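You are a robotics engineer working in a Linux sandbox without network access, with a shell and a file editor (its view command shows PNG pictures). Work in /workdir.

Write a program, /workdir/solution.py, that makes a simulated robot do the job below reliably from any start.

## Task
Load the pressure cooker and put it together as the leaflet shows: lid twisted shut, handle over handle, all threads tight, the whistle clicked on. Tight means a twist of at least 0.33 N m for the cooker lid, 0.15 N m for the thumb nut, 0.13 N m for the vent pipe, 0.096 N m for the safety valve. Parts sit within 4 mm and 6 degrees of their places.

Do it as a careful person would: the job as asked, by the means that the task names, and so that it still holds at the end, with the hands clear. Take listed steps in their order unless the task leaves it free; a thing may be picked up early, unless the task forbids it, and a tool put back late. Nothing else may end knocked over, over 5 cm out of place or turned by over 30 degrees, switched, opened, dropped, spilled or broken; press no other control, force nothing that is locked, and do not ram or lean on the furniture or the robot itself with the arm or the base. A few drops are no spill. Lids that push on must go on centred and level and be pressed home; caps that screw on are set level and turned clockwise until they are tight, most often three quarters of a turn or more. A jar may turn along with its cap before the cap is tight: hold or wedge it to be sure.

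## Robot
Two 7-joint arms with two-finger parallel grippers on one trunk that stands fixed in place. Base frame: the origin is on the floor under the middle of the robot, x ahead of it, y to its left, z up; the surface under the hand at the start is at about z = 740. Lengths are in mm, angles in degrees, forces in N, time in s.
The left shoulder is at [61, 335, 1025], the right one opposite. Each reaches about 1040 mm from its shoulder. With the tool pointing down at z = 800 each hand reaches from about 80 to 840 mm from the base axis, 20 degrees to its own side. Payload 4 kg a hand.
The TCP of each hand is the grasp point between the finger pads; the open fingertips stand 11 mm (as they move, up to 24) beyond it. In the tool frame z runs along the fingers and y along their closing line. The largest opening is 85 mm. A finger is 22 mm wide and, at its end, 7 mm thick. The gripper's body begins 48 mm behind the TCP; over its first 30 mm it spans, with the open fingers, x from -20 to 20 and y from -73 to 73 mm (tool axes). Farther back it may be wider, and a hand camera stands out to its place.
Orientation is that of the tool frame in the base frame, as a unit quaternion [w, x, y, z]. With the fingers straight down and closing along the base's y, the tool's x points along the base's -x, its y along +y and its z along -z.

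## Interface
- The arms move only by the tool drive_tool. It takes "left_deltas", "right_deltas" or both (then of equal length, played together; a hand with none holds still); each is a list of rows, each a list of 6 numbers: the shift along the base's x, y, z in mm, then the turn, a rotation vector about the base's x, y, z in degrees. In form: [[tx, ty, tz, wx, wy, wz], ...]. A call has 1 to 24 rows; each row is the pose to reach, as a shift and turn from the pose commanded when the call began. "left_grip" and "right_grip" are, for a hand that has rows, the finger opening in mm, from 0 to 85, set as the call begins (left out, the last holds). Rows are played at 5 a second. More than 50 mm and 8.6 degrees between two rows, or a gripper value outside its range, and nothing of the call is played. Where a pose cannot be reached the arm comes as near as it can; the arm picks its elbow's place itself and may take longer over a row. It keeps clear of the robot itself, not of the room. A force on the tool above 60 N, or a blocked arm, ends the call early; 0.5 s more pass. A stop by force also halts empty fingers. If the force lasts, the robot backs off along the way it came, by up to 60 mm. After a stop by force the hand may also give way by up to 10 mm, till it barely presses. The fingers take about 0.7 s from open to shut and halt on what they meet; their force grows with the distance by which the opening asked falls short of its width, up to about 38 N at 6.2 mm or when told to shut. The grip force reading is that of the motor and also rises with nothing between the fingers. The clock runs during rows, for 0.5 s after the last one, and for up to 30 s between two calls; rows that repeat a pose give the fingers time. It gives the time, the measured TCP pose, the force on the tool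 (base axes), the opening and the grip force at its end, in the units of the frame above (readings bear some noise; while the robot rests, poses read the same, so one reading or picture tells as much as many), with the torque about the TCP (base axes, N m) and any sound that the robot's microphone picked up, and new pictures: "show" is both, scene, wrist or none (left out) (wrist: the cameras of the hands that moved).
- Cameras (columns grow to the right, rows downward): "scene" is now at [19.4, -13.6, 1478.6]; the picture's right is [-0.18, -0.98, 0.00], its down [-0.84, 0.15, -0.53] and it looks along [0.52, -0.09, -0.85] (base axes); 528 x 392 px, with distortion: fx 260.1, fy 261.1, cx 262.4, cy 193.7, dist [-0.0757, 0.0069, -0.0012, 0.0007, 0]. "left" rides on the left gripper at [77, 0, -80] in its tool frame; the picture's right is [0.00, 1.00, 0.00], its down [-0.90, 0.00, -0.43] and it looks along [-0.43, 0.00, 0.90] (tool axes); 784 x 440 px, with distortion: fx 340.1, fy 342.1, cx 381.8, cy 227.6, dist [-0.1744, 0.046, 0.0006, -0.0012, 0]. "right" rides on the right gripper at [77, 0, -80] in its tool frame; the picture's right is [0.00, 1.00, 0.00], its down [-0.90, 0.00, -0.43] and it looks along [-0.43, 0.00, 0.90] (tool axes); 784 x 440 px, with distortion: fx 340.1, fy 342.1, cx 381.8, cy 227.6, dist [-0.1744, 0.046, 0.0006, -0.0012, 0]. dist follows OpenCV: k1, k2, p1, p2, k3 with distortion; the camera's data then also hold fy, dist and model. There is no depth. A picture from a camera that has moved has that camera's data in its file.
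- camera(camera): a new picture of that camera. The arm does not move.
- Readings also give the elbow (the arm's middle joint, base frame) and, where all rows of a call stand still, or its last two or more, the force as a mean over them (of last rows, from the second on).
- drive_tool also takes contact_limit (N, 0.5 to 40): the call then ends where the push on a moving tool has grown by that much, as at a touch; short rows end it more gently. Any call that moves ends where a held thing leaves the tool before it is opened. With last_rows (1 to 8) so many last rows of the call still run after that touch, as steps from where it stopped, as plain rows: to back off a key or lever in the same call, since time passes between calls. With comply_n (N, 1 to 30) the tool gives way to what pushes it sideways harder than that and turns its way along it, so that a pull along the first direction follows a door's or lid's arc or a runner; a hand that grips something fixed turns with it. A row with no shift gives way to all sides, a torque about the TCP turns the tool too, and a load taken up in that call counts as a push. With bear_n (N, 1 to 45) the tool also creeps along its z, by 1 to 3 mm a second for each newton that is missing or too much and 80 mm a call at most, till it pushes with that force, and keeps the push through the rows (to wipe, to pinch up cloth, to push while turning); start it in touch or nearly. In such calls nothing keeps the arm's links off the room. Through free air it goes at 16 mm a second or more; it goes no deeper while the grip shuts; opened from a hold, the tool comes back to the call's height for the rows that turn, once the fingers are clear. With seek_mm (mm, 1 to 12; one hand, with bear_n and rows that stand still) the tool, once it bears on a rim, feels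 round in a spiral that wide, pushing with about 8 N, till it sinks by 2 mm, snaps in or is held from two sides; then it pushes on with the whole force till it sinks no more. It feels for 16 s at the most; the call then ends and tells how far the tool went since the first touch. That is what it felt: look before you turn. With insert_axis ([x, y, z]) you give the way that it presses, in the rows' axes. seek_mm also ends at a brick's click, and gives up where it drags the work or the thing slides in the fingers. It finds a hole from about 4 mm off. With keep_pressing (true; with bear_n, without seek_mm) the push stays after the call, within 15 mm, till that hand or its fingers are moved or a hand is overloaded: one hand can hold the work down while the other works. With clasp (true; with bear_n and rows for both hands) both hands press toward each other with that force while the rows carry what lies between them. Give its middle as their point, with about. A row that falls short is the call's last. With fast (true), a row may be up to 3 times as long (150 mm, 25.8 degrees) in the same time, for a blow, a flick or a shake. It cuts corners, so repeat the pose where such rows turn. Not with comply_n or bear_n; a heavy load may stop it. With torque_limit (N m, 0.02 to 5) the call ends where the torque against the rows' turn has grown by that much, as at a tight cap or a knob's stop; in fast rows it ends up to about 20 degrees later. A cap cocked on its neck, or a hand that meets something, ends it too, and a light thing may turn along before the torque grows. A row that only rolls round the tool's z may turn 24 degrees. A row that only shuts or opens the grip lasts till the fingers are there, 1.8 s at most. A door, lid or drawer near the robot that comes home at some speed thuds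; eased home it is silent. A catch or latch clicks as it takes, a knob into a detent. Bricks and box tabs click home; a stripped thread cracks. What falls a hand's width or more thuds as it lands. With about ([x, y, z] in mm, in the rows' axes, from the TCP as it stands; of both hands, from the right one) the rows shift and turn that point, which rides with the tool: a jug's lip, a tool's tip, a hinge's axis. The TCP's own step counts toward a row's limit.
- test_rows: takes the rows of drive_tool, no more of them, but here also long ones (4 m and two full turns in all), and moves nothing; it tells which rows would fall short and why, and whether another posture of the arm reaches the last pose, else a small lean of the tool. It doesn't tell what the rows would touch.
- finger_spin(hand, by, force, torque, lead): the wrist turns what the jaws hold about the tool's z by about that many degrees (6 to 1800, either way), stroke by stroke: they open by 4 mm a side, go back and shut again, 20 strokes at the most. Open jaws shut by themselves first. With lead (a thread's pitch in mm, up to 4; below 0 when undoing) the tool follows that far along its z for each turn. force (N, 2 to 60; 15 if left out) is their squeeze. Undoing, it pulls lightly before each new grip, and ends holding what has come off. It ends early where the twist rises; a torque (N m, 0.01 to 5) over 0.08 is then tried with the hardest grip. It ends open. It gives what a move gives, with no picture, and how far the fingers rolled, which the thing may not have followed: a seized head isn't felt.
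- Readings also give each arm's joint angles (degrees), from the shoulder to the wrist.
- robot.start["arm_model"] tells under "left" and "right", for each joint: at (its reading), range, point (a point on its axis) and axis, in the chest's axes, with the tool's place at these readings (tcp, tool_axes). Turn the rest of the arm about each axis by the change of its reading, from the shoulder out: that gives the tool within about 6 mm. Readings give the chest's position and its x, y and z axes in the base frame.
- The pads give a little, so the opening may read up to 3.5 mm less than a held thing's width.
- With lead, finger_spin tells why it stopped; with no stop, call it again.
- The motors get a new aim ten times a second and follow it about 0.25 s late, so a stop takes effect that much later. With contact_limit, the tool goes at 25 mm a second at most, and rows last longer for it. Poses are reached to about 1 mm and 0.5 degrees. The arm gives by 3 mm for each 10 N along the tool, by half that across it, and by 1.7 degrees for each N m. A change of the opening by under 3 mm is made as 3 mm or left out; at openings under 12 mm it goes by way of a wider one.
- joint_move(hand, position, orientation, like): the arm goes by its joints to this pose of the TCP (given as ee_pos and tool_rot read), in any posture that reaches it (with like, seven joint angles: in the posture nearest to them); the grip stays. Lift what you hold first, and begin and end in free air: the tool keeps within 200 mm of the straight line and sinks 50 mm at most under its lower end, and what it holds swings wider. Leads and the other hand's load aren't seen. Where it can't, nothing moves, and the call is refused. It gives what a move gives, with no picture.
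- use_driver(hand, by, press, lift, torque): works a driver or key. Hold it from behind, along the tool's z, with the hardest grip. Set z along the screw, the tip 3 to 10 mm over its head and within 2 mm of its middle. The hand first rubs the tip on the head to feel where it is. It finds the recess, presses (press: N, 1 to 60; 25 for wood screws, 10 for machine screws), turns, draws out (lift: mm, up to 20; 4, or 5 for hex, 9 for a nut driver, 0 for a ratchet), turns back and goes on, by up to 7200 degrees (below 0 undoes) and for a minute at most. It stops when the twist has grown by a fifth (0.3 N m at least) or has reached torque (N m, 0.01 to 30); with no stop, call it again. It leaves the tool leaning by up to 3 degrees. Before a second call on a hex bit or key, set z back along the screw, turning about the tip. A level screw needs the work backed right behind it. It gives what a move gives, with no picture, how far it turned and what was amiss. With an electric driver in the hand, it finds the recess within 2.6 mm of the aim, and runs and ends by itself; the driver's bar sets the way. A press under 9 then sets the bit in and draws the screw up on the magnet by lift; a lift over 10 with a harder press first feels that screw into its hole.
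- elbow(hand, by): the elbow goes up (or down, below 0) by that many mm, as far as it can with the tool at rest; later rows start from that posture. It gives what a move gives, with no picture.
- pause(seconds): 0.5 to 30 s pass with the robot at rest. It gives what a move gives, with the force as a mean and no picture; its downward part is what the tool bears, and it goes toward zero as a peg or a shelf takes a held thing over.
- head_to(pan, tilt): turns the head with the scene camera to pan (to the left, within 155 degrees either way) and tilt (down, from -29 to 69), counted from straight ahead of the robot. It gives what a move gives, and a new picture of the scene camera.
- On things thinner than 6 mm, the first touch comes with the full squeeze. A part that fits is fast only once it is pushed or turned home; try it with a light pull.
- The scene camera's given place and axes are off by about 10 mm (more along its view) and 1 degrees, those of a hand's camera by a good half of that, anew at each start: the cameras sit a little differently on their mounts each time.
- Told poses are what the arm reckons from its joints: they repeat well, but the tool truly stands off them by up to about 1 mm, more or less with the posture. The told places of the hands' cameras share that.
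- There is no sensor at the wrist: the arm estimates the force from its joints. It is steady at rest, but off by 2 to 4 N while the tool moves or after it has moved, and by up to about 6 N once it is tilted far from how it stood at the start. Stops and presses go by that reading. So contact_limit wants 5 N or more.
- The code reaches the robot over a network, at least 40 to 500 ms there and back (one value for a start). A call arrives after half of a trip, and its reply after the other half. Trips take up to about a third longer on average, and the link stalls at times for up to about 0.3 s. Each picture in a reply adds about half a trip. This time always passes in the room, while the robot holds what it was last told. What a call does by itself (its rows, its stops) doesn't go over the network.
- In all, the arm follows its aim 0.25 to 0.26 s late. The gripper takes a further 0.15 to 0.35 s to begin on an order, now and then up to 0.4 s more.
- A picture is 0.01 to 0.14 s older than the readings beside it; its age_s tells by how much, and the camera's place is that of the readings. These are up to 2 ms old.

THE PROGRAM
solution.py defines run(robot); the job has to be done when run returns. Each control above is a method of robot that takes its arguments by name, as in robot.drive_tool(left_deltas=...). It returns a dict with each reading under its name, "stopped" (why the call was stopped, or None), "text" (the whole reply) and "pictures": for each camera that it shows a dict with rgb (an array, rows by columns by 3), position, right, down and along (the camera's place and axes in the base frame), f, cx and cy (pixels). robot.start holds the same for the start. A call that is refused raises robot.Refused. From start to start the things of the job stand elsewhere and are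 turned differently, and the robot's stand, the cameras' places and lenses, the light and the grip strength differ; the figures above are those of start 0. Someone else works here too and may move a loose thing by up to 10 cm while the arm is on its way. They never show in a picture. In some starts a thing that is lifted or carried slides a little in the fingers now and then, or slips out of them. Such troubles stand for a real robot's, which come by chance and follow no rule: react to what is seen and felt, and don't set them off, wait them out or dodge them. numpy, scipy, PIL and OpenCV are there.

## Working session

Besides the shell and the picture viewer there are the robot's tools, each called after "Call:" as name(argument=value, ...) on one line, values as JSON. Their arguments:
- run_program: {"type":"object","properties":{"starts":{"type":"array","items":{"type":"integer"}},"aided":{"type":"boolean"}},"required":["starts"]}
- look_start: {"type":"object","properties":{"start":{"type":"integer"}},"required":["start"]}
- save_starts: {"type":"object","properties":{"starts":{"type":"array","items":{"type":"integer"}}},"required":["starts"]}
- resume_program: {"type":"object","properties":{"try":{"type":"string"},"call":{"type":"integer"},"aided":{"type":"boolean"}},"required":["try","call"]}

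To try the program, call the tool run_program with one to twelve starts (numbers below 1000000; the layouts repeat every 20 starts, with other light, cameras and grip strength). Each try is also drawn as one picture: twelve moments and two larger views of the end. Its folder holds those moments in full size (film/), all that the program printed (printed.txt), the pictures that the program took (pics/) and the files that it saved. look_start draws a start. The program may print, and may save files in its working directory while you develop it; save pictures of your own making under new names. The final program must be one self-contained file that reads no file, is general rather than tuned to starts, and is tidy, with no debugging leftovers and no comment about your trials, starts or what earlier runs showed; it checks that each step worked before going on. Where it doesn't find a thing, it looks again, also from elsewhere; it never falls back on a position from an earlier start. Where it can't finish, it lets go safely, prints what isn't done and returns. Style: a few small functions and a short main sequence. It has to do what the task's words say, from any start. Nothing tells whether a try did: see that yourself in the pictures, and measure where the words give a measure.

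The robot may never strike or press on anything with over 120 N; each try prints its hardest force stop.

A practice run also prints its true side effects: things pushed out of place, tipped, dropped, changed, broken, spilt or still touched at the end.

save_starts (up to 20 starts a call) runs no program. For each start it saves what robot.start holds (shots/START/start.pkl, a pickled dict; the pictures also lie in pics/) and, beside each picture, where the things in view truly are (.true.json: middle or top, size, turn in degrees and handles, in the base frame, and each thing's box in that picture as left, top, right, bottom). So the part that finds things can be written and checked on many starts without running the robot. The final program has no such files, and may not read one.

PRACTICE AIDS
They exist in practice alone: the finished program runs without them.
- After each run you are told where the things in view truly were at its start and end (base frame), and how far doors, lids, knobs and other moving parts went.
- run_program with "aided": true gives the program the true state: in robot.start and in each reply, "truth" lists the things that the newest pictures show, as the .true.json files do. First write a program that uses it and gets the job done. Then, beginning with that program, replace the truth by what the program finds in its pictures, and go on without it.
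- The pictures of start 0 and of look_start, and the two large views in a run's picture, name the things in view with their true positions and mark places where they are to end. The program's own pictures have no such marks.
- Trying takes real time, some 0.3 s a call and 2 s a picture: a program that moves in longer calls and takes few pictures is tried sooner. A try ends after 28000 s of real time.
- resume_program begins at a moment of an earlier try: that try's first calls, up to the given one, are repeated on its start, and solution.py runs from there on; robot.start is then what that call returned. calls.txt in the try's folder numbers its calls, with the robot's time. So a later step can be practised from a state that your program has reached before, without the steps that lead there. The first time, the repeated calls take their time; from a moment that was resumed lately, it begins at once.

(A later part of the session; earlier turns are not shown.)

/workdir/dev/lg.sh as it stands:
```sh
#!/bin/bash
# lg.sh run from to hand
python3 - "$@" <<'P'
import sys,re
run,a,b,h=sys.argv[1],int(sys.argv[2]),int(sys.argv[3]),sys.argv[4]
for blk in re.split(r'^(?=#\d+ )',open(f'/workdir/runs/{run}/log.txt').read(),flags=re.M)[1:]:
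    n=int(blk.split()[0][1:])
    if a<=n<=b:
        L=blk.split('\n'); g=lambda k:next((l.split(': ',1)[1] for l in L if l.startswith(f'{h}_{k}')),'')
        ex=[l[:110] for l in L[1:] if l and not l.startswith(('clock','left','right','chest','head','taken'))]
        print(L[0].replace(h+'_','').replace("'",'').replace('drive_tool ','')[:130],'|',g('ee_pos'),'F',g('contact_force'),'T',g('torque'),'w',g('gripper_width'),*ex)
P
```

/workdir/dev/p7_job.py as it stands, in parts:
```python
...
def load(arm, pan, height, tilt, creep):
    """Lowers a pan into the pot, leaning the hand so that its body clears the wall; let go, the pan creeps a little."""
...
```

```bash
cd /workdir/runs; sed -n '/== rice/,/== gasket/p' 026_start40/dev.txt | cut -c1-170; ../dev/lg.sh 026_start40 102 111 right | cut -c1-230; python3 - <<'E'
import pickle,glob
for r in sorted(glob.glob('/workdir/runs/02[56]_start*')):
    last={}
    for f in sorted(glob.glob(r+'/v*.pkl')):
        d=pickle.load(open(f,'rb')); T={t['name']:t for t in d['truth']}
        if 'pressure cooker' not in T: continue
        import numpy as np
        p=T['pressure cooker']; a=np.radians(p['yaw']+90); ax=np.array(p['centre'][:2])-53.5*np.array([np.cos(a),np.sin(a)])
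        for n in ('ring trivet','dal pan','rice pan','pan cover','gasket'):
            if n in T and np.linalg.norm(T[n]['centre'][:2]-ax)<15: last[n]='%s %s z%d t%d'%(n[:4],(T[n]['centre'][:2]-ax).round(0).astype(int),T[n]['centre'][2],T[n]['tilt'])
    print(r[-11:],*last.values(),sep=' | ')
E
```

```text
== rice pan #90 t152
  measure [92, 94] [355.4 -461.0 744.0] y-0.0 t0.0 err [ 0.4 -0.   0. ] met 1.00 0.94
  picked #99 w 3.9 held [-0.0 53.5 -54.3] y-165.0 t0.0 yaw 165 j7 2
  #102 held [-0.2 53.3 -55.5] y-165.0 t0.7 | [395.5 -138.5 909.6] y49.7 t0.5 err [-0.5 -1.5 -0.4]
  track [102] [411.7 -89.9 740.0] y1.5 t0.0 err [0.2 0.  0. ] -0.5 met 0.78
  #104 held [0.2 53.7 -55.5] y-165.2 t1.0 | [411.6 -90.1 880.6] y49.5 t0.2 err [-0.4 -1.1  0.6]
  track [102, 104] [411.8 -90.1 740.0] y1.1 t0.0 err [ 0.3 -0.2  0. ] -0.9 met 0.98 0.73
  lower #110 True [411.2 -90.1 797.5] y49.4 t1.5 [-0.3  0.8 -1.4]
  track [115] [411.8 -90.5 740.1] y1.8 t0.0 err [ 0.2 -0.6  0.1] -0.2 met 1.00
  inspect [-0.4 2.6 1.4] y0.0 t3.0 | [411.3 -87.9 795.5] y1.8 t3.0 err [ 0.3  1.1 -1.5] tt2
== cover #116 t191
  measure [118, 120] [353.5 149.7 744.0] y0.0 t0.0 err [-0.5 -0.3  0. ] met 0.84 0.87
  picked #125 w 22.1 held [0.0 -0.0 -36.0] y-150.0 t0.0 yaw 150 j7 -12
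  #128 held [0.2 0.8 -35.2] y-150.0 t0.4 | [365.4 -81.8 916.0] y-20.4 t0.4 err [-0.6 -0.8  1. ]
  track [128] [411.1 -91.1 740.1] y2.1 t0.0 err [-0.4 -1.2  0.1] 0.1 met 0.99
  #130 held [0.1 0.6 -35.0] y-150.0 t0.9 | [410.8 -89.8 879.8] y-20.4 t0.9 err [-0.2 -0.8  1.8]
  lower #134 True [411.2 -89.9 835.2] y-20.6 t0.3 [0.8 1.4 1.5]
  track [138] [411.3 -91.1 740.1] y2.0 t0.0 err [-0.3 -1.2  0.1] -0.0 met 1.00
  inspect [-0.2 1.5 3.0] y-0.0 t1.8 | [411.0 -89.6 835.1] y2.0 t1.8 err [ 0.  -0.6  0.6] tt2
== gasket #139 t223
#102 camera {camera: right} |  F  T  w 
#103 {deltas: ([15.4, 48.9, -29.5, -0.7, -0.2, 0.0], 4)} | [380.8, -44.8, 935.0] F [-1.4, 1.0, -2.4] T [0.0, -0.04, -0.07] w 3.9
#104 camera {camera: right} |  F  T  w 
#105 {contact_limit: 8, deltas: ([0.1, 0.5, -34.8, -0.2, -0.2, 0.0], 2)} | [380.7, -44.9, 900.2] F [-1.7, 0.7, -1.9] T [-0.15, -0.12, 0.03] w 3.9
#106 {contact_limit: 8, deltas: ([1.1, -1.6, -39.8, 1.6, 1.1, 0.0], 4)} | [381.7, -46.1, 860.9] F [-1.4, 0.4, -1.5] T [0.01, -0.06, 0.01] w 3.9
#107 {deltas: ([0.0, 0.0, 0.0, 0.0, 0.0, 0.0], 2)} | [381.8, -46.2, 861.1] F [-1.2, 0.4, -1.7] T [0.01, -0.04, 0.03] w 3.9
#108 {deltas: ([0.3, 0.2, -0.9, -0.0, -0.0, -0.0], 1)} | [382.7, -46.1, 859.6] F [-0.5, 1.1, -2.6] T [-0.07, -0.02, 0.03] w 3.9
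#109 {deltas: ([-0.6, 0.1, 0.6, -0.0, -0.0, -0.0], 1)} | [381.6, -46.0, 859.9] F [-0.6, -0.1, -3.1] T [0.07, 0.02, -0.01] w 3.9
#110 {contact_limit: 5, deltas: ([0.0, 0.0, -11.0, -0.0, -0.0, 0.0], 6)} | [381.5, -46.1, 853.5] F [-0.3, 0.8, -1.4] T [-0.1, -0.03, 0.08] w 3.9 stopped in row 6 (right hand): the force on the tool changed by as much as was asked;
#111 {deltas: ([0.0, 0.0, 0.0, 0.0, 0.0, 0.0], 3), grip: 13.0} | [383.0, -47.3, 854.6] F [0.7, -2.5, 2.1] T [0.04, -0.22, -0.03] w 12.3
025_start38 | ring [-1 -1] z752 t0 | dal  [ 0 -1] z777 t0 | rice [ 0 -1] z815 t0 | pan  [0 0] z845 t0 | gask [-1  1] z882 t0
025_start40 | ring [ 0 -1] z752 t0 | dal  [0 0] z777 t0 | rice [0 0] z815 t0 | pan  [0 1] z845 t0 | gask [-1  0] z881 t0
025_start45 | ring [1 0] z752 t0 | dal  [ 2 -1] z777 t0 | rice [ 1 -1] z815 t0 | pan  [1 0] z845 t0 | gask [0 1] z868 t0
025_start47 | ring [ 0 -1] z752 t0 | dal  [ 1 -2] z777 t0 | rice [ 1 -2] z815 t0 | pan  [ 1 -1] z845 t0 | gask [-1  0] z868 t0
025_start51 | ring [0 1] z752 t0 | dal  [0 0] z777 t0 | rice [1 0] z815 t0 | pan  [1 0] z845 t0 | gask [-1  0] z868 t0
025_start54 | ring [ 0 -1] z752 t0 | dal  [-1 -1] z777 t0 | rice [-2  0] z818 t3 | pan  [-2  0] z847 t3 | gask [-1  0] z868 t0
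026_start38 | ring [ 0 -1] z752 t0 | dal  [ 0 -2] z777 t0 | rice [ 1 -2] z815 t0 | pan  [ 2 -1] z845 t0 | gask [-1  1] z868 t0
026_start40 | ring [ 0 -1] z752 t0 | dal  [0 0] z777 t0 | rice [ 0 -1] z815 t0 | pan  [ 0 -1] z845 t0 | gask [-1 -1] z868 t0
026_start47 | ring [ 1 -1] z752 t0 | dal  [ 2 -2] z777 t0 | rice [ 1 -1] z815 t0 | pan  [ 1 -1] z845 t0 | gask [ 1 -1] z868 t0
026_start51 | ring [0 0] z752 t0 | dal  [1 0] z777 t0 | rice [1 1] z815 t0 | pan  [0 1] z845 t0 | gask [-1  1] z868 t0
```

```bash
cd /workdir/dev; wc -l *.py; cat p1_geo.py p2_shapes.py
```

```text
    74 arm0.py
    59 ba.py
    39 ba2.py
    99 base.py
    20 c1.py
    39 c2.py
    46 d0.py
    31 d1.py
    39 d2.py
    36 dbg.py
    42 dims.py
    24 e1.py
    34 e2.py
    38 e3.py
    39 e4.py
    38 e5.py
    26 e6.py
    22 e7.py
    35 h.py
    23 lay.py
    15 lay2.py
    74 m1.py
   101 m2.py
    40 m3.py
    50 m4.py
    48 m5.py
    58 m6.py
    17 mont.py
    64 p1_geo.py
    76 p2_old.py
    90 p2_shapes.py
   163 p3_old.py
   173 p3_vis.py
    24 p4_cal.py
   145 p5_arm.py
   146 p6_find.py
   326 p7_job.py
     4 sub.py
    15 t1.py
    23 t2.py
    11 t3.py
    54 t4.py
    48 t5.py
    30 t6.py
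    22 u1.py
    10 u2.py
    13 u3.py
     9 u4.py
     8 u5.py
    22 u6.py
    12 u7.py
    26 u8.py
   102 v0.py
  2822 total
"""Loads a pressure cooker and puts it together with two arms and their hand cameras.

Poses are 4x4 matrices in the base frame (mm, degrees). A part's frame lies in the middle of its
bottom. A hand's frame lies at its TCP, with z up when the fingers point down, y along the closing
line and the camera on the -x side.
"""
import cv2
import numpy as np
from numpy.linalg import inv, norm
from scipy.ndimage import gaussian_filter1d
from scipy.spatial.transform import Rotation

TABLE, TRAY, TRAVEL = 740., 744., 990.
REACH, WRIST, FINGERTIP = 726., 309.5, 23.5
CAMERA = np.array([-77., 0., 80.])
FLIP = np.diag([-1., 1., -1.])


class Trouble(Exception):
    """A step went wrong."""


# ---------------------------------------------------------------- geometry

def pose(x=0., y=0., z=0., rx=0., ry=0., rz=0.):
    T = np.eye(4)
    T[:3, :3], T[:3, 3] = cv2.Rodrigues(np.radians([rx, ry, rz]))[0], (x, y, z)
    return T


def apply(T, points):
    return np.asarray(points, float) @ T[:3, :3].T + T[:3, 3]


def rotvec(R):
    return Rotation.from_matrix(R).as_rotvec(degrees=True)


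def heading(v):
    return np.degrees(np.arctan2(v[1], v[0]))


def wrap(angle, period=360.):
    return (angle + period / 2) % period - period / 2


def lean(T):
    """The turn about a level axis that takes the vertical to T's z."""
    axis = np.cross([0, 0, 1], T[:3, 2])
    return axis / (norm(axis) + 1e-12) * np.degrees(np.arccos(np.clip(T[2, 2], -1, 1)))


def yaw(T):
    return heading(pose(0, 0, 0, *-lean(T))[:3, :3] @ T[:3, 0])


def level(T, z=None, facing=None):
    """T set upright, at another height or heading if these are given."""
    return pose(T[0, 3], T[1, 3], T[2, 3] if z is None else z, rz=yaw(T) if facing is None else facing)


def apart(A, B):
    return norm(A[:2, 3] - B[:2, 3])


# ---------------------------------------------------------------- what the parts look like
# An edge is a row of point, tangent and the side from which it shows (zero: from any side).

def ring(r, z, side=0, at=(0, 0)):
    a = np.linspace(0, 2 * np.pi, int(14 + r), endpoint=False)
    c, s, o = np.cos(a), np.sin(a), 0 * a
    return np.c_[r * c + at[0], r * s + at[1], o + z, -s, c, o, side * c, side * s, o]


def outline(corners, z, side=0, gap=4.):
    """The edges along a chain of corners that runs counter-clockwise."""
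    rows = []
    for a, b in zip(np.array(corners[:-1], float), np.array(corners[1:], float)):
        n = max(3, int(norm(b - a) / gap))
        tx, ty = (b - a) / norm(b - a)
        rows += [[*(a + (b - a) * (i + .5) / n), z, tx, ty, 0, side * ty, -side * tx, 0] for i in range(n)]
    return np.array(rows)


def bar(x0, x1, half, z, side=0):
    return outline([(x0, -half), (x1, -half), (x1, half), (x0, half), (x0, -half)], z, side)


def hexagon(z, side=0):
    return outline([11.4 * np.array([np.cos(a), np.sin(a)]) for a in np.radians(range(0, 361, 60))], z, side)


def moved(T, edges):
    return np.c_[apply(T, edges[:, :3]), edges[:, 3:6] @ T[:3, :3].T, edges[:, 6:] @ T[:3, :3].T]


class Shape:
    """Edges, thin bright rims, and patches (colour, points that have it, points that have not).

    A shape that is not round repeats after period degrees and has a round core to be found by first.
    sway tells by about how many degrees it may lie tilted about its x and its y.
    """

    def __init__(self, edges, *patches, rims=(), period=0, core=None, sway=(3, 3)):
        self.edges, self.patches, self.period, self.core = np.vstack([*rims, *edges]), patches, period, core or self
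        self.is_rim = np.arange(len(self.edges)) < sum(map(len, rims))
        r, angle = norm(self.edges[:, :2], axis=1), heading(self.edges.T)
        self.size, self.top = r.max(), self.edges[:, 2].max()
        self.sway = sway if self.size > 20 else (.1, .1)
        pieces = [r < 92, r > 92] if r.min() < 76 else [abs(wrap(angle - a)) < 13 for a in range(0, 360, 20)]
        self.hulls = [np.r_[p, p * [1, 1, 0]] for p in (self.edges[piece, :3] for piece in pieces) if len(p)]


RED, YELLOW, DARK, PALE, GREY = range(5)
SKIRT = [ring(89.4, 18.7, -1), ring(75, 18.8), ring(57.1, 27.6)]
BOSS = (-34.4, 35.8)
DOME, BRACKET = [*SKIRT, ring(14, 39), ring(12, 28.7, 0, BOSS)], bar(42, 128, 12, 30.5)
LID_SEAT = pose(z=116.7)
HANDLE_SEAT = LID_SEAT @ pose(104, 0, 30.7)
SPOKES = [moved(pose(rz=a), outline([(50, 4), (4, 4), (4, 50)], 5)) for a in (0, 90, 180, 270)]
GRIP_BAR = [bar(-64, 88.3, 14.05, 13, -1), bar(-64, 88.3, 14.05, 0, 1)]
HOLES = [(DARK, ring(1, 13, 0, (x, 0)), ring(7, 13, 0, (x, 0))) for x in (0, -50)]
POT_HANDLE = np.vstack([outline([(98, -13), (195, -13), (195, 13), (98, 13)], z, side) for z, side in ((98, -1), (87, 1))])
POT_DARK = DARK, bar(105, 185, 6, 95), outline([(105, -24), (205, -24), (205, 24), (105, 24)], 95)
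POT_RIM = [ring(87.2, 125.2, -1), ring(75, 130)]
SEALED_RIM = [ring(86.8, 131, -1), ring(78.6, 131), ring(75, 130)]

POT = Shape([*POT_RIM, POT_HANDLE], POT_DARK, period=360, core=Shape(POT_RIM))
HANDLE_END = Shape([POT_HANDLE[POT_HANDLE[:, 0] > 140]], POT_DARK)
SEALED_POT = Shape([*SEALED_RIM, POT_HANDLE], POT_DARK, period=360, core=Shape(SEALED_RIM))
TRIVET = Shape(SPOKES, rims=[ring(53.7, 17)], period=90, core=Shape([ring(53.7, 17)]))
DAL = Shape([], (YELLOW, ring(35, 26), ring(64, 42)), rims=[ring(54.7, 43.3)])
RICE = Shape([], (PALE, ring(35, 26), ring(64, 42)), (GREY, ring(35, 26), ring(64, 42)), rims=[ring(54.7, 43)])
COVER = Shape([ring(55.4, 7.3), ring(10.7, 25)], (PALE, ring(40, 7), ring(64, 7)))
GASKET = Shape([ring(86.5, 6, -1), ring(86.5, .5, 1), ring(78.5, 6, 1), ring(78.5, .5, -1)],
               (DARK, ring(82.6, 4), np.r_[ring(72, 4), ring(94, 4)]))
LID = Shape([*DOME, BRACKET], period=360, core=Shape(SKIRT))
SHUT_RIM = Shape([moved(LID_SEAT, edges) for edges in SKIRT])
SHUT_POT = Shape([moved(LID_SEAT, edges) for edges in (*DOME, BRACKET)], period=360, core=SHUT_RIM)
HANDLED_POT = Shape([*(moved(LID_SEAT, edges) for edges in DOME), *(moved(HANDLE_SEAT, edges) for edges in GRIP_BAR)],
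                    period=360, core=SHUT_RIM)
HANDLE = Shape([*GRIP_BAR, ring(3.4, 13), ring(3.4, 13, 0, (-50, 0))], *HOLES, period=360,
               core=Shape([ring(3.4, 13)], HOLES[0]), sway=(.3, 3))
NUT = Shape([ring(12, 12, -1), ring(12, 0, 1), ring(3, 12)], (YELLOW, ring(7.5, 12), np.r_[ring(18, 6), ring(1, 12)]))
WASHER = Shape([ring(12, 2.4, -1), ring(12, 0, 1), ring(4.25, 2.4, 1)], (RED, ring(8, 2.4), np.r_[ring(16, 2), ring(1, 2)]))
VALVE_CAP = RED, np.r_[ring(1, 15.5), ring(5, 15.5)], ring(12, 12)
VALVE_BODY = YELLOW, ring(9, 11), ring(17, 6)
VALVE = Shape([hexagon(12, -1), hexagon(0, 1), ring(8, 15.5, -1)], VALVE_CAP, VALVE_BODY, period=60,
              core=Shape([ring(8, 15.5)], VALVE_CAP, VALVE_BODY))
VENT_BODY = GREY, np.r_[ring(7, 12), ring(2, 30)], ring(18, 4)
VENT = Shape([hexagon(12.8), hexagon(0, 1), ring(3.7, 32)], VENT_BODY, period=60,
             core=Shape([ring(10.4, 12.8), ring(3.7, 32)], VENT_BODY))
WHISTLE = Shape([ring(10.5, 32, -1), ring(13, 1.5, 1), ring(12, 23, 1)], (DARK, np.r_[ring(2, 33), ring(8, 33)], ring(19, 28)))
```

```bash
cd /workdir/dev; cat p3_vis.py p4_cal.py p5_arm.py
```

```text
# ---------------------------------------------------------------- seeing

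FLAT = 5, 5, .02, .02, .02, 5


class View:
    """A picture from a hand's camera; mount corrects the told place of the camera."""

    def __init__(self, picture, mount):
        self.lens, self.told = picture, np.eye(4)
        self.told[:3, :3] = Rotation.from_matrix(np.c_[picture['right'], picture['down'], picture['along']]).as_matrix()
        self.told[:3, 3] = picture['position']
        self.pose = self.told @ mount
        rgb = cv2.GaussianBlur(picture['rgb'].astype(np.float32), (0, 0), .7) + 4
        self.image = np.sqrt(rgb / 255)
        self.free = np.zeros(rgb.shape[:2], np.uint8)
        self.free[6:-6, 6:-6] = 1
        (r, g, b), top, low = cv2.split(rgb), rgb.max(2), rgb.min(2)
        self.colours = np.array([np.clip((r - np.maximum(g, b)) / top, .2, .5) / .25,
                                 np.clip((np.minimum(r, g) - b) / top, .05, .4) / .25,
                                 -np.log(top) / .5, np.log(low) / .4, -np.clip((top - low) / top, .05, .3) / .1])
        gx, gy = (cv2.Sobel(self.image, -1, *d, scale=1 / 8) for d in ((1, 0), (0, 1)))
        self.grain = np.dstack([(gx * gx - gy * gy).sum(2), (2 * gx * gy).sum(2)])
        self.grain /= (gx * gx + gy * gy).sum(2)[..., None] + .012 ** 2

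    def local(self, points):
        return (points - self.pose[:3, 3]) @ self.pose[:3, :3]

    def pixels(self, local):
        depth = np.maximum(local[..., 2], 20)
        x, y = local[..., 0] / depth, local[..., 1] / depth
        k1, k2, p1, p2, k3 = map(float, self.lens['dist'])
        r = np.minimum(x * x + y * y, 3)
        g = 1 + r * (k1 + r * (k2 + r * k3))
        return np.stack([self.lens['f'] * (x * g + 2 * p1 * x * y + p2 * (r + 2 * x * x)) + self.lens['cx'],
                         self.lens['fy'] * (y * g + p1 * (r + 2 * y * y) + 2 * p2 * x * y) + self.lens['cy']], -1)

    def project(self, points):
        return self.pixels(self.local(points))

    def scale(self, T):
        return self.lens['f'] / norm(self.local(T[:3, 3]))

    def index(self, uv):
        rows, columns = self.free.shape
        return (uv[..., 1] + .5).clip(0, rows - 1).astype(int), (uv[..., 0] + .5).clip(0, columns - 1).astype(int)

    def hide(self, points, margin=3):
        """Marks what lies behind these points' hull as hidden."""
        hull = cv2.convexHull(self.project(points).round().astype(np.int32))
        cv2.fillConvexPoly(self.free, hull, 0)
        cv2.polylines(self.free, [hull], True, 0, 2 * margin)

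    def hide_shape(self, shape, T, margin=3):
        for hull in shape.hulls:
            self.hide(apply(T, hull), margin)

    def hide_fingers(self, hand, width):
        half = width / 2
        tip = 15 * (half / 42.5) ** 2.3 - 23
        for s in (-1, 1):
            self.hide(apply(hand, [(x, s * y, z) for x in (-11, 11) for y in (half, half + 8) for z in (tip, tip + 40)]))
            self.hide(apply(hand, [(x, s * y, z) for x in (-19, 19)
                                   for y, z in ((half, tip + 38), (half + 27, tip + 38), (10, 55), (75, 55))]))

    def match(self, shape, T, shifts, blur=1.):
        """How well the shape fits at T, shifted by each of the shifts: 0 to 1."""
        shifts = (shifts @ self.pose[:3, :3]).astype(np.float32)[:, None]

        def sample(rows, most):
            rows = moved(T, rows[::1 + len(rows) // most])
            local = self.local(rows[:, :3]).astype(np.float32) + shifts
            at = self.index(self.pixels(local))
            shows = self.free[at] * (-(local * (rows[:, 6:] @ self.pose[:3, :3])).sum(2) >= 0)
            return rows, local, at, shows / np.maximum(shows.sum(1, keepdims=True), .3 * len(rows))

        if getattr(self, 'blur', None) != blur:
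            self.blur, self.blurred = blur, cv2.GaussianBlur(self.grain, (0, 0), blur) * np.hypot(1, blur / 1.4)
        rows, local, at, weight = sample(shape.edges, 90)
        t = rows[:, 3:6] @ self.pose[:3, :3]
        u, v = (t[:, i] - t[:, 2] * local[..., i] / local[..., 2] for i in (0, 1))
        grain = self.blurred[at]
        score = (weight * (grain[..., 0] * (v * v - u * u) - grain[..., 1] * 2 * u * v) / (u * u + v * v + 1e-6)).sum(1)
        score = .2 + .8 * score.clip(0, 1)
        for colour, inside, outside in shape.patches:
            (*_, a, wa), (*_, b, wb) = sample(inside, 24), sample(outside, 24)
            seen = wa.sum(1) * wb.sum(1)
            contrast = (self.colours[colour][a] * wa).sum(1) * wb.sum(1) - (self.colours[colour][b] * wb).sum(1) * wa.sum(1)
            score = score * (.3 + .7 * seen * np.tanh(1.5 * contrast.clip(0)))
        return score

    def search(self, shape, T, radius):
        """The best place of the shape within radius of T, in T's plane, and its score."""
        scale = self.scale(T)
        step = max(np.clip(shape.size / 25, 1.2, 2.5), 1.6 / scale)
        blur = max(1., .6 * step * scale)
        grid = np.mgrid[-radius:radius + .1:step, -radius:radius + .1:step].reshape(2, -1).T
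        shifts = grid[norm(grid, axis=1) <= radius] @ T[:3, :2].T
        scores = np.concatenate([self.match(shape.core, T, part, blur) for part in np.array_split(shifts, 1 + len(shifts) // 5000)])
        turns = wrap(np.arange(0, shape.period or 1, np.degrees(1.5 * step / shape.size)), shape.period or 360)
        shifts = shifts[np.argsort(-scores)[:min(len(shifts) // 6 + 1, 1000)]]
        scores = np.array([self.match(shape, T @ pose(rz=a), shifts, blur) for a in turns])
        i, j = np.unravel_index(scores.argmax(), scores.shape)
        return pose(*shifts[j]) @ T @ pose(rz=turns[i]), scores[i, j]

    def trace(self, shape, T, reach):
        """For the edge points that show: the points, the pixels of the picture's edges near them, normals, weights."""
        edges, rows = shape.edges, moved(T, shape.edges)
        uv = self.project(rows[:, :3])
        keep = (self.free[self.index(uv)] > 0) & (((self.pose[:3, 3] - rows[:, :3]) * rows[:, 6:]).sum(1) >= 0)
        if not keep.any():
            return edges[keep, :3], uv[keep], uv[keep], np.zeros(0)
        rows, uv = rows[keep], uv[keep]
        along = self.project(rows[:, :3] + .1 * rows[:, 3:6]) - uv
        along /= norm(along, axis=1, keepdims=True)
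        normal = along[:, ::-1] * [1, -1]
        d = np.arange(-reach - 4, reach + 4.01, .5)
        line = uv[:, None] + d[:, None] * normal[:, None]
        profile = sum(cv2.remap(self.image, (line + k * along[:, None]).astype(np.float32), None, cv2.INTER_CUBIC)
                      for k in (-1.5, 0, 1.5)) / 3
        slope = norm(profile[:, 2:] - profile[:, :-2], axis=2)
        sigma = 1.6 * np.hypot(1, self.scale(T))
        ridge = -3 * sigma * gaussian_filter1d(profile[:, 1:-1].min(2), sigma, order=2)
        slope = np.where(shape.is_rim[keep, None], ridge, slope)
        before, here, after, d = slope[:, 6:-8], slope[:, 7:-7], slope[:, 8:-6], d[8:-8]
        peaks = here * (here >= before) * (here >= after) * np.exp(-.7 * (d / reach) ** 2)
        best = np.arange(len(uv)), peaks.argmax(1)
        fine = (before - after)[best] / np.minimum((before - 2 * here + after)[best], -1e-6)
        offset = d[best[1]] + .25 * fine.clip(-1, 1)
        return edges[keep, :3], uv + offset[:, None] * normal, normal, (peaks[best] / .03 - .25).clip(0, 1)

    def misses(self, T, points, uv, normal, weight):
        return ((self.project(apply(T, points)) - uv) * normal).sum(1)

    def met(self, shape, T):
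        """The share of the shape's edge points that lie on edges of the picture."""
        trace = self.trace(shape, T, 3)
        good = (trace[3] > .2) & (abs(self.misses(T, *trace)) < 1 + .25 * self.scale(T))
        return good.sum() / max(len(good), .25 * len(shape.edges))


def solve(errors, weight, x, spread, scale):
    """One robust least squares step: makes errors(x) small while x stays within about spread of zero."""
    e, step = errors(x), 0 * x
    J = np.array([errors(x + .01 * unit) - errors(x - .01 * unit) for unit in np.eye(len(x))]).T / .02
    for _ in range(8):
        w = weight / (1 + ((e + J @ step) / scale) ** 2)
        step = -np.linalg.solve(J.T @ (w[:, None] * J) + np.diag(spread ** -2.), J.T @ (w * e) + x / spread ** 2)
    return x + step


def refine(views, shape, T, spread=FLAT, pivot=None, reaches=(6, 3, 2), seen=None):
    """Fits the shape's edges to the views, from T on; gives the pose and the worst view's share of edges met.

    spread tells how far it may shift along and turn about the axes of pivot (T itself, if none);
    seen holds the pose that each view suggests by itself.
    """
    pivot = T if pivot is None else pivot
    offset, x = inv(pivot) @ T, np.zeros(6)
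    for reach in reaches:
        traces = [view.trace(shape, T, reach) for view, T in zip(views, seen or [pivot @ pose(*x) @ offset] * len(views))]
        seen = None
        weight = np.concatenate([trace[3] for trace in traces])

        def errors(x):
            T = pivot @ pose(*x) @ offset
            return np.concatenate([view.misses(T, *trace) for view, trace in zip(views, traces)])

        x = solve(errors, weight, x, np.array(spread, float), reach / 4)
    T = pivot @ pose(*x) @ offset
    return T, min(view.met(shape, T) for view in views)


def calibrate(views, shape, T):
    """Finds how the camera truly sits on its hand from views of one thing near T.

    Gives the mount, the thing's pose and the worst view's share of edges that were met.
    """
    def errors(x):
        for view in views:
            view.pose = view.told @ pose(*x[:6])
        return np.concatenate([view.misses(T @ pose(*x[6:]), *trace) for view, trace in zip(views, traces)])

    x, spread = np.zeros(12), np.array([6, 6, 10, .7, .7, .7, 30, 30, .3, .1, .1, 5])
    for reach in (50, 10, 6, 3, 2):
        if reach > 10:
            found = [max((view.search(shape.core, T @ pose(z=z), reach) for z in range(-24, 25, 6)), key=lambda f: f[1])[0]
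                     for view in views]
            traces = [view.trace(shape.core, place, 4) for view, place in zip(views, found)]
        else:
            traces = [view.trace(shape, T @ pose(*x[6:]), reach) for view in views]
        x = solve(errors, np.concatenate([trace[3] for trace in traces]), x, spread, reach / 4)
        errors(x)
    T = T @ pose(*x[6:])
    return pose(*x[:6]), level(T), min(view.met(shape, T) for view in views)


# ---------------------------------------------------------------- moving

class Arm:
    def __init__(self, robot, name, pot, things):
        self.robot, self.name, self.pot, self.things = robot, name, pot, things
        self.side = 1 if name == 'left' else -1
        self.shoulder = np.array([61., 335. * self.side, 1025.])
        self.mount, self.part, self.held, self.heard = np.eye(4), None, None, ''
        self.read(robot.start)

    def read(self, reply):
        def get(key):
            return np.array(reply[f'{self.name}_{key}'], float)

        self.pose = pose(*get('ee_pos'))
        self.pose[:3, :3] = Rotation.from_quat(np.roll(get('tool_rot'), -1)).as_matrix() @ FLIP
        self.aim, self.width, self.joints = self.pose, float(get('gripper_width')), get('joint angles')
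        self.force, self.torque = get('contact_force'), get('torque')
        self.heard += ' '.join(line for line in reply['text'].split('\n') if line.startswith('heard'))
        return reply

    def bearing(self, T):
        return heading(T[:3, 3] - self.shoulder)

    def easy_yaw(self, T):
        """The yaw at T that puts the wrist in the middle of its range."""
        return self.bearing(T) + 180

    def overreach(self, T):
        return norm(apply(T, [0, 0, WRIST]) - self.shoulder) - REACH

    def within_reach(self, T):
        back = pose(rz=self.bearing(T))[:3, 0] * -3
        for _ in range(100):
            if self.overreach(T) < -4:
                break
            T = pose(*back) @ T
        return T

    def drive(self, path, grip=None, **options):
        """Plays one row for each pose; tells whether they were played to their end."""
        aim = self.aim
        options[self.name + '_deltas'] = [[*(T - aim)[:3, 3].tolist(), *rotvec(T[:3, :3] @ aim[:3, :3].T).tolist()] for T in path]
        if grip is not None:
            options[self.name + '_grip'] = float(grip)
        reply = self.read(self.robot.drive_tool(**options))
        whole = not reply['stopped'] and 'short by' not in reply['text']
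        if whole and norm((path[-1] - self.pose)[:3, 3]) < 4:
            self.aim = path[-1]
        if self.part and (self.width < self.part.width - 2.5 or 'left the tool' in reply['text']):
            name, self.part = self.part.name, None
            raise Trouble(f'the {name} slipped from the fingers')
        return whole

    def move(self, *goals, step=45., swing=8., rest=0, **options):
        """Goes in straight lines through the goals, turning the way that the wrist allows."""
        path, start, roll = [], self.aim, self.joints[6]
        for goal in goals:
            spin = wrap(yaw(goal) - yaw(start))
            roll -= self.side * (spin - wrap(self.bearing(goal) - self.bearing(start)))
            if abs(roll) > 190:
                spin, roll = spin + 360 * self.side * np.sign(roll), wrap(roll)
            way, tilt = (goal - start)[:3, 3], lean(goal) - lean(start)
            rows = int(np.ceil(max(1, norm(way) / step, np.hypot(spin, norm(tilt)) / swing)))
            path += [pose(*start[:3, 3] + t * way, *lean(start) + t * tilt) @ pose(rz=yaw(start) + t * spin)
                     for t in np.arange(1, rows + 1) / rows]
            start = goal
        path += [start] * rest
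        return all(self.drive(path[i:i + 24], **options) for i in range(0, len(path), 24))

    def go(self, *goals, **options):
        if not self.move(*goals, **options):
            raise Trouble(f'the {self.name} arm did not get where it was sent')

    def travel(self, goal, **options):
        """Goes up, across and down, over everything if the way is long."""
        def raised(T):
            return self.within_reach(pose(z=max(0, height - T[2, 3])) @ T)

        height = TRAVEL if apart(self.aim, goal) > 150 else min(TRAVEL, max(self.aim[2, 3], goal[2, 3]))
        stops = [raised(T) for T in (self.aim, goal) if T[2, 3] < height - 1]
        self.go(*stops, goal, step=30 if self.part else 45, rest=1, **options)

    def settle(self, goal):
        """Goes to the goal and takes out what the arm falls short by."""
        self.travel(goal)
        for _ in range(2):
            if norm((goal - self.pose)[:3, 3]) > .25:
                self.go(pose(*(goal - self.pose)[:3, 3]) @ self.aim)

    def rise(self, by, **options):
        return self.move(self.within_reach(pose(z=by) @ self.aim), step=25, **options)

    def lower(self, by, force=6, step=2.):
        """Goes down until it touches, by so much at most."""
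        return not self.move(pose(z=-by) @ self.aim, step=step, contact_limit=force)

    def grip(self, opening):
        if opening:
            self.part = None
        self.move(self.aim, grip=opening)
        return self.width

    def park(self):
        goal = pose(400, 400 * self.side, 1080, rz=120 * self.side)
        if self.aim[2, 3] < TRAVEL:
            self.rise(TRAVEL - self.aim[2, 3])
        if (self.joints[6] < 0 or abs(self.joints[2]) > 45) and apart(self.aim, goal) > 1:
            turn = np.roll(Rotation.from_matrix(goal[:3, :3] @ FLIP).as_quat(), 1)
            try:
                self.read(self.robot.joint_move(hand=self.name, position=goal[:3, 3].tolist(), orientation=turn.tolist(),
                                                like=[-10, 12, 0, 85, 0, 85, 50]))
            except self.robot.Refused:
                pass
        self.move(goal)

    def vantage(self, target, distance, facing=None, aside=0., pitch=0.):
        """A pose from which the camera has the target well in view."""
        facing = self.easy_yaw(target) if facing is None else facing
        out = pose(rz=self.bearing(target))[:3, 1]
        sight = np.array([.3, aside, -.95])
        for away in range(0, 41, 4):
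            T = pose(*target[:3, 3], *-away * out) @ pose(rz=facing) @ pose(ry=-pitch) @ pose(*-distance * sight / norm(sight) - CAMERA)
            if self.overreach(T) < -8:
                break
        return self.within_reach(T)

    def look(self, place=None, **options):
        """Takes a picture, from place if one is given, and measures anew how a held part lies in the hand."""
        if place is not None:
            self.travel(place, **options)
        view = View(self.robot.camera(camera=self.name)['pictures'][self.name], self.mount)
        view.hide_fingers(self.pose, self.width)
        if self.part:
            shape, T = self.part.shape, self.pose @ self.held
            spread = (2, .5, 1.5, shape.sway[0] / 3, 3, 2) if shape.size > 20 else (2, .2, .05, .05, .1, 2)
            fits = [refine([view], shape, start, spread, self.pose @ pose(z=-18), reaches)
                    for start, reaches in ((T, (5, 3, 2)), (T, (16, 8, 4, 2)), (view.search(shape, T, 10)[0], (8, 4, 2)))]
            T, met = max(fits, key=lambda fit: fit[1] + .08 * (fit is fits[0]))
            if met > .4:
                self.held = inv(self.pose) @ T
            view.hide_shape(shape, self.pose @ self.held, 5)
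        return view
```

```bash
cd /workdir/dev; cat p6_find.py
```

```text
# ---------------------------------------------------------------- finding and picking

class Part:
    """A thing of the job: its look, its grips (hand poses in its own frame) and where it was last seen."""

    def __init__(self, name, shape, opening, width, grips, floor=TRAY):
        self.name, self.shape, self.opening, self.width, self.grips, self.floor = name, shape, opening, width, grips, floor
        self.pose, self.tried, self.mistaken = None, [], []


def around(step, y, z, first=0):
    return [pose(rz=a) @ pose(0, y, z) for a in range(first, first + 360, step)]


def others(arm, part):
    return [thing for thing in (arm.pot, *arm.things) if thing is not part and thing.pose is not None]


def spot(arm, view, part, near, radius):
    """The part's pose within radius of near, if the view shows it there."""
    for other in others(arm, part):
        if near[2, 3] < TRAY + 11:
            view.hide_shape(other.shape, other.pose)
    T, score = view.search(part.shape, level(near, facing=0), radius)
    return refine([view], part.shape, T)[0] if score > .45 else None


def survey(arm, parts):
    """Looks over the arm's side of the table until all of the parts have been seen."""
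    middle = arm.pot.pose if arm.pot.pose is not None else pose(500)
    for x, y, z, facing in ((0, 190, 1120, 90), (0, 400, 1050, 90), (60, 230, 1080, 180), (-40, 0, 1100, 90), (-120, 300, 1080, 180)):
        if all(part.pose is not None for part in parts):
            break
        place = pose(middle[0, 3] + x, middle[1, 3] + y * arm.side, z, rz=facing * arm.side)
        view = arm.look(arm.within_reach(place), grip=85)
        for part in parts:
            if part.pose is None:
                for T in part.mistaken:
                    view.hide_shape(part.shape, T)
                part.pose = spot(arm, view, part, level(place, part.floor) @ pose(60), 340)


def side_on(arm, T):
    """The yaw, from T's, that has the camera at T's side and is the easier on the wrist."""
    return 90 * np.sign(wrap(arm.easy_yaw(T) - yaw(T)))


def close_look(arm, part, aside=-.3):
    top, facing = part.pose @ pose(z=part.shape.top), None
    if part.shape.size > 100:
        top, facing, aside = top @ pose(25), yaw(top) + side_on(arm, top), aside / 3
    return arm.look(arm.vantage(top, 170 + min(1.5 * part.shape.size, 80), facing, aside), grip=85)


def locate(arm, part):
    """Finds the part where it was last seen, or near there, or anywhere; gives the view that shows it."""
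    for attempt in range(6):
        survey(arm, [part])
        if part.pose is None:
            break
        last, view = part.pose, close_look(arm, part, .3 if attempt % 2 else -.3)
        T = spot(arm, view, part, last, 15)
        if T is not None and view.met(part.shape, T) > .5:
            part.pose = T
            return view
        part.pose = spot(arm, view, part, level(last, part.floor), 140)
        if attempt > 1:
            part.pose = None
            part.mistaken.append(last)
    raise Trouble(f'the {part.name} is not to be seen')


def clash(hand, opening, points):
    """How deep the hand, with a margin round it, reaches into things that stand up to these points."""
    x, y, z = apply(inv(hand), points).T
    boxes = (-11, 11, opening / 2 + 8, -FINGERTIP), (-19, 19, opening / 2 + 27, 15), (-40, 40, 75, 45), (-100, 65, 45, 75)
    return max(0, *(np.min([x - x0, x1 - x, half - abs(y), z - low], 0).max() + 8 for x0, x1, half, low in boxes))


def choose_grip(arm, part):
    """The grip that is easy on the wrist, clear of other things and has not failed yet."""
    def cost(grip):
        hand = level(part.pose @ grip)
        return (abs(wrap(yaw(hand) - arm.easy_yaw(hand))) + 30 * clash(hand, part.opening, points)
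                + 20 * max(0, arm.overreach(hand)) + sum(150 for facing in part.tried if abs(wrap(yaw(hand) - facing)) < 40))

    points = np.vstack([[[0, 0, 0]], *(apply(thing.pose, thing.shape.edges[:, :3]) for thing in others(arm, part))])
    return min(part.grips, key=cost)


def measure(views, part):
    """Fixes the part's pose from two views; a level part is taken to stand on the nearest known surface."""
    seen = [part.pose, views[1].search(part.shape, part.pose, 10)[0]]
    T, met = refine(views, part.shape, part.pose, (5, 5, 5, *part.shape.sway, 5), reaches=(6, 6, 3, 2), seen=seen)
    floor = min(TABLE, TRAY, part.floor, key=lambda z: abs(z - T[2, 3]) - 2 * (z == part.floor))
    if norm(lean(T)) < 2.5 and abs(T[2, 3] - floor) < 3:
        T, met = refine(views, part.shape, level(T, floor))
    if met < .4:
        raise Trouble(f'the {part.name} is not where it was')
    part.pose = T


def drag_clear(arm, handle):
    """Draws the handle off a tray's rim under the shut fingertips; the washers' rail tells where the tray is."""
    rail = next(thing.pose for thing in arm.things if thing.shape is WASHER)
    way = np.sign((inv(handle.pose) @ rail)[1, 3]) * (1 if handle.pose[2, 3] > TABLE + 2 else -1)
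    top = level(handle.pose @ choose_grip(arm, handle), handle.pose[2, 3] + HANDLE.top + FINGERTIP)
    arm.travel(pose(z=8) @ top, grip=0)
    arm.lower(14, force=5)
    arm.drive([pose(*way * d * handle.pose[:3, 1]) @ arm.aim for d in np.r_[0, 0, 0, 0, 4:25:4]], bear_n=8)
    arm.rise(40)
    handle.tried.clear()


def pick(arm, part):
    view = locate(arm, part)
    grip = choose_grip(arm, part)
    above = level(part.pose @ grip, part.pose[2, 3] + part.shape.top + 55 + min(part.shape.size / 2, 50))
    measure([view, arm.look(arm.within_reach(above), grip=part.opening)], part)
    if part.shape is HANDLE and part.tried and part.pose[2, 3] < TRAY + 2:
        drag_clear(arm, part)
        return pick(arm, part)
    goal = level(part.pose @ grip)
    arm.settle(arm.within_reach(pose(z=part.shape.top + 4 + FINGERTIP - grip[2, 3]) @ goal))
    if not arm.move(pose(*(goal - arm.pose)[:3, 3]) @ arm.aim, step=4, contact_limit=6):
        if arm.pose[2, 3] > goal[2, 3] + 4:
            part.tried.append(yaw(goal))
            raise Trouble(f'the fingers met something at the {part.name}')
        arm.rise(1)
    if abs(arm.grip(0) - part.width) > 2:
        part.tried.append(yaw(goal))
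        arm.grip(part.opening)
        raise Trouble(f'the {part.name} was not gripped')
    arm.part, arm.held = part, inv(level(goal, arm.pose[2, 3])) @ part.pose


def put_back(arm):
    """Sets what the hand holds down where it came from."""
    part = arm.part
    goal = level(part.pose @ inv(arm.held))
    arm.travel(arm.within_reach(pose(z=30) @ goal))
    arm.move(pose(z=-12) @ goal, step=3, contact_limit=5)
    arm.grip(part.opening)
    arm.rise(60)
```

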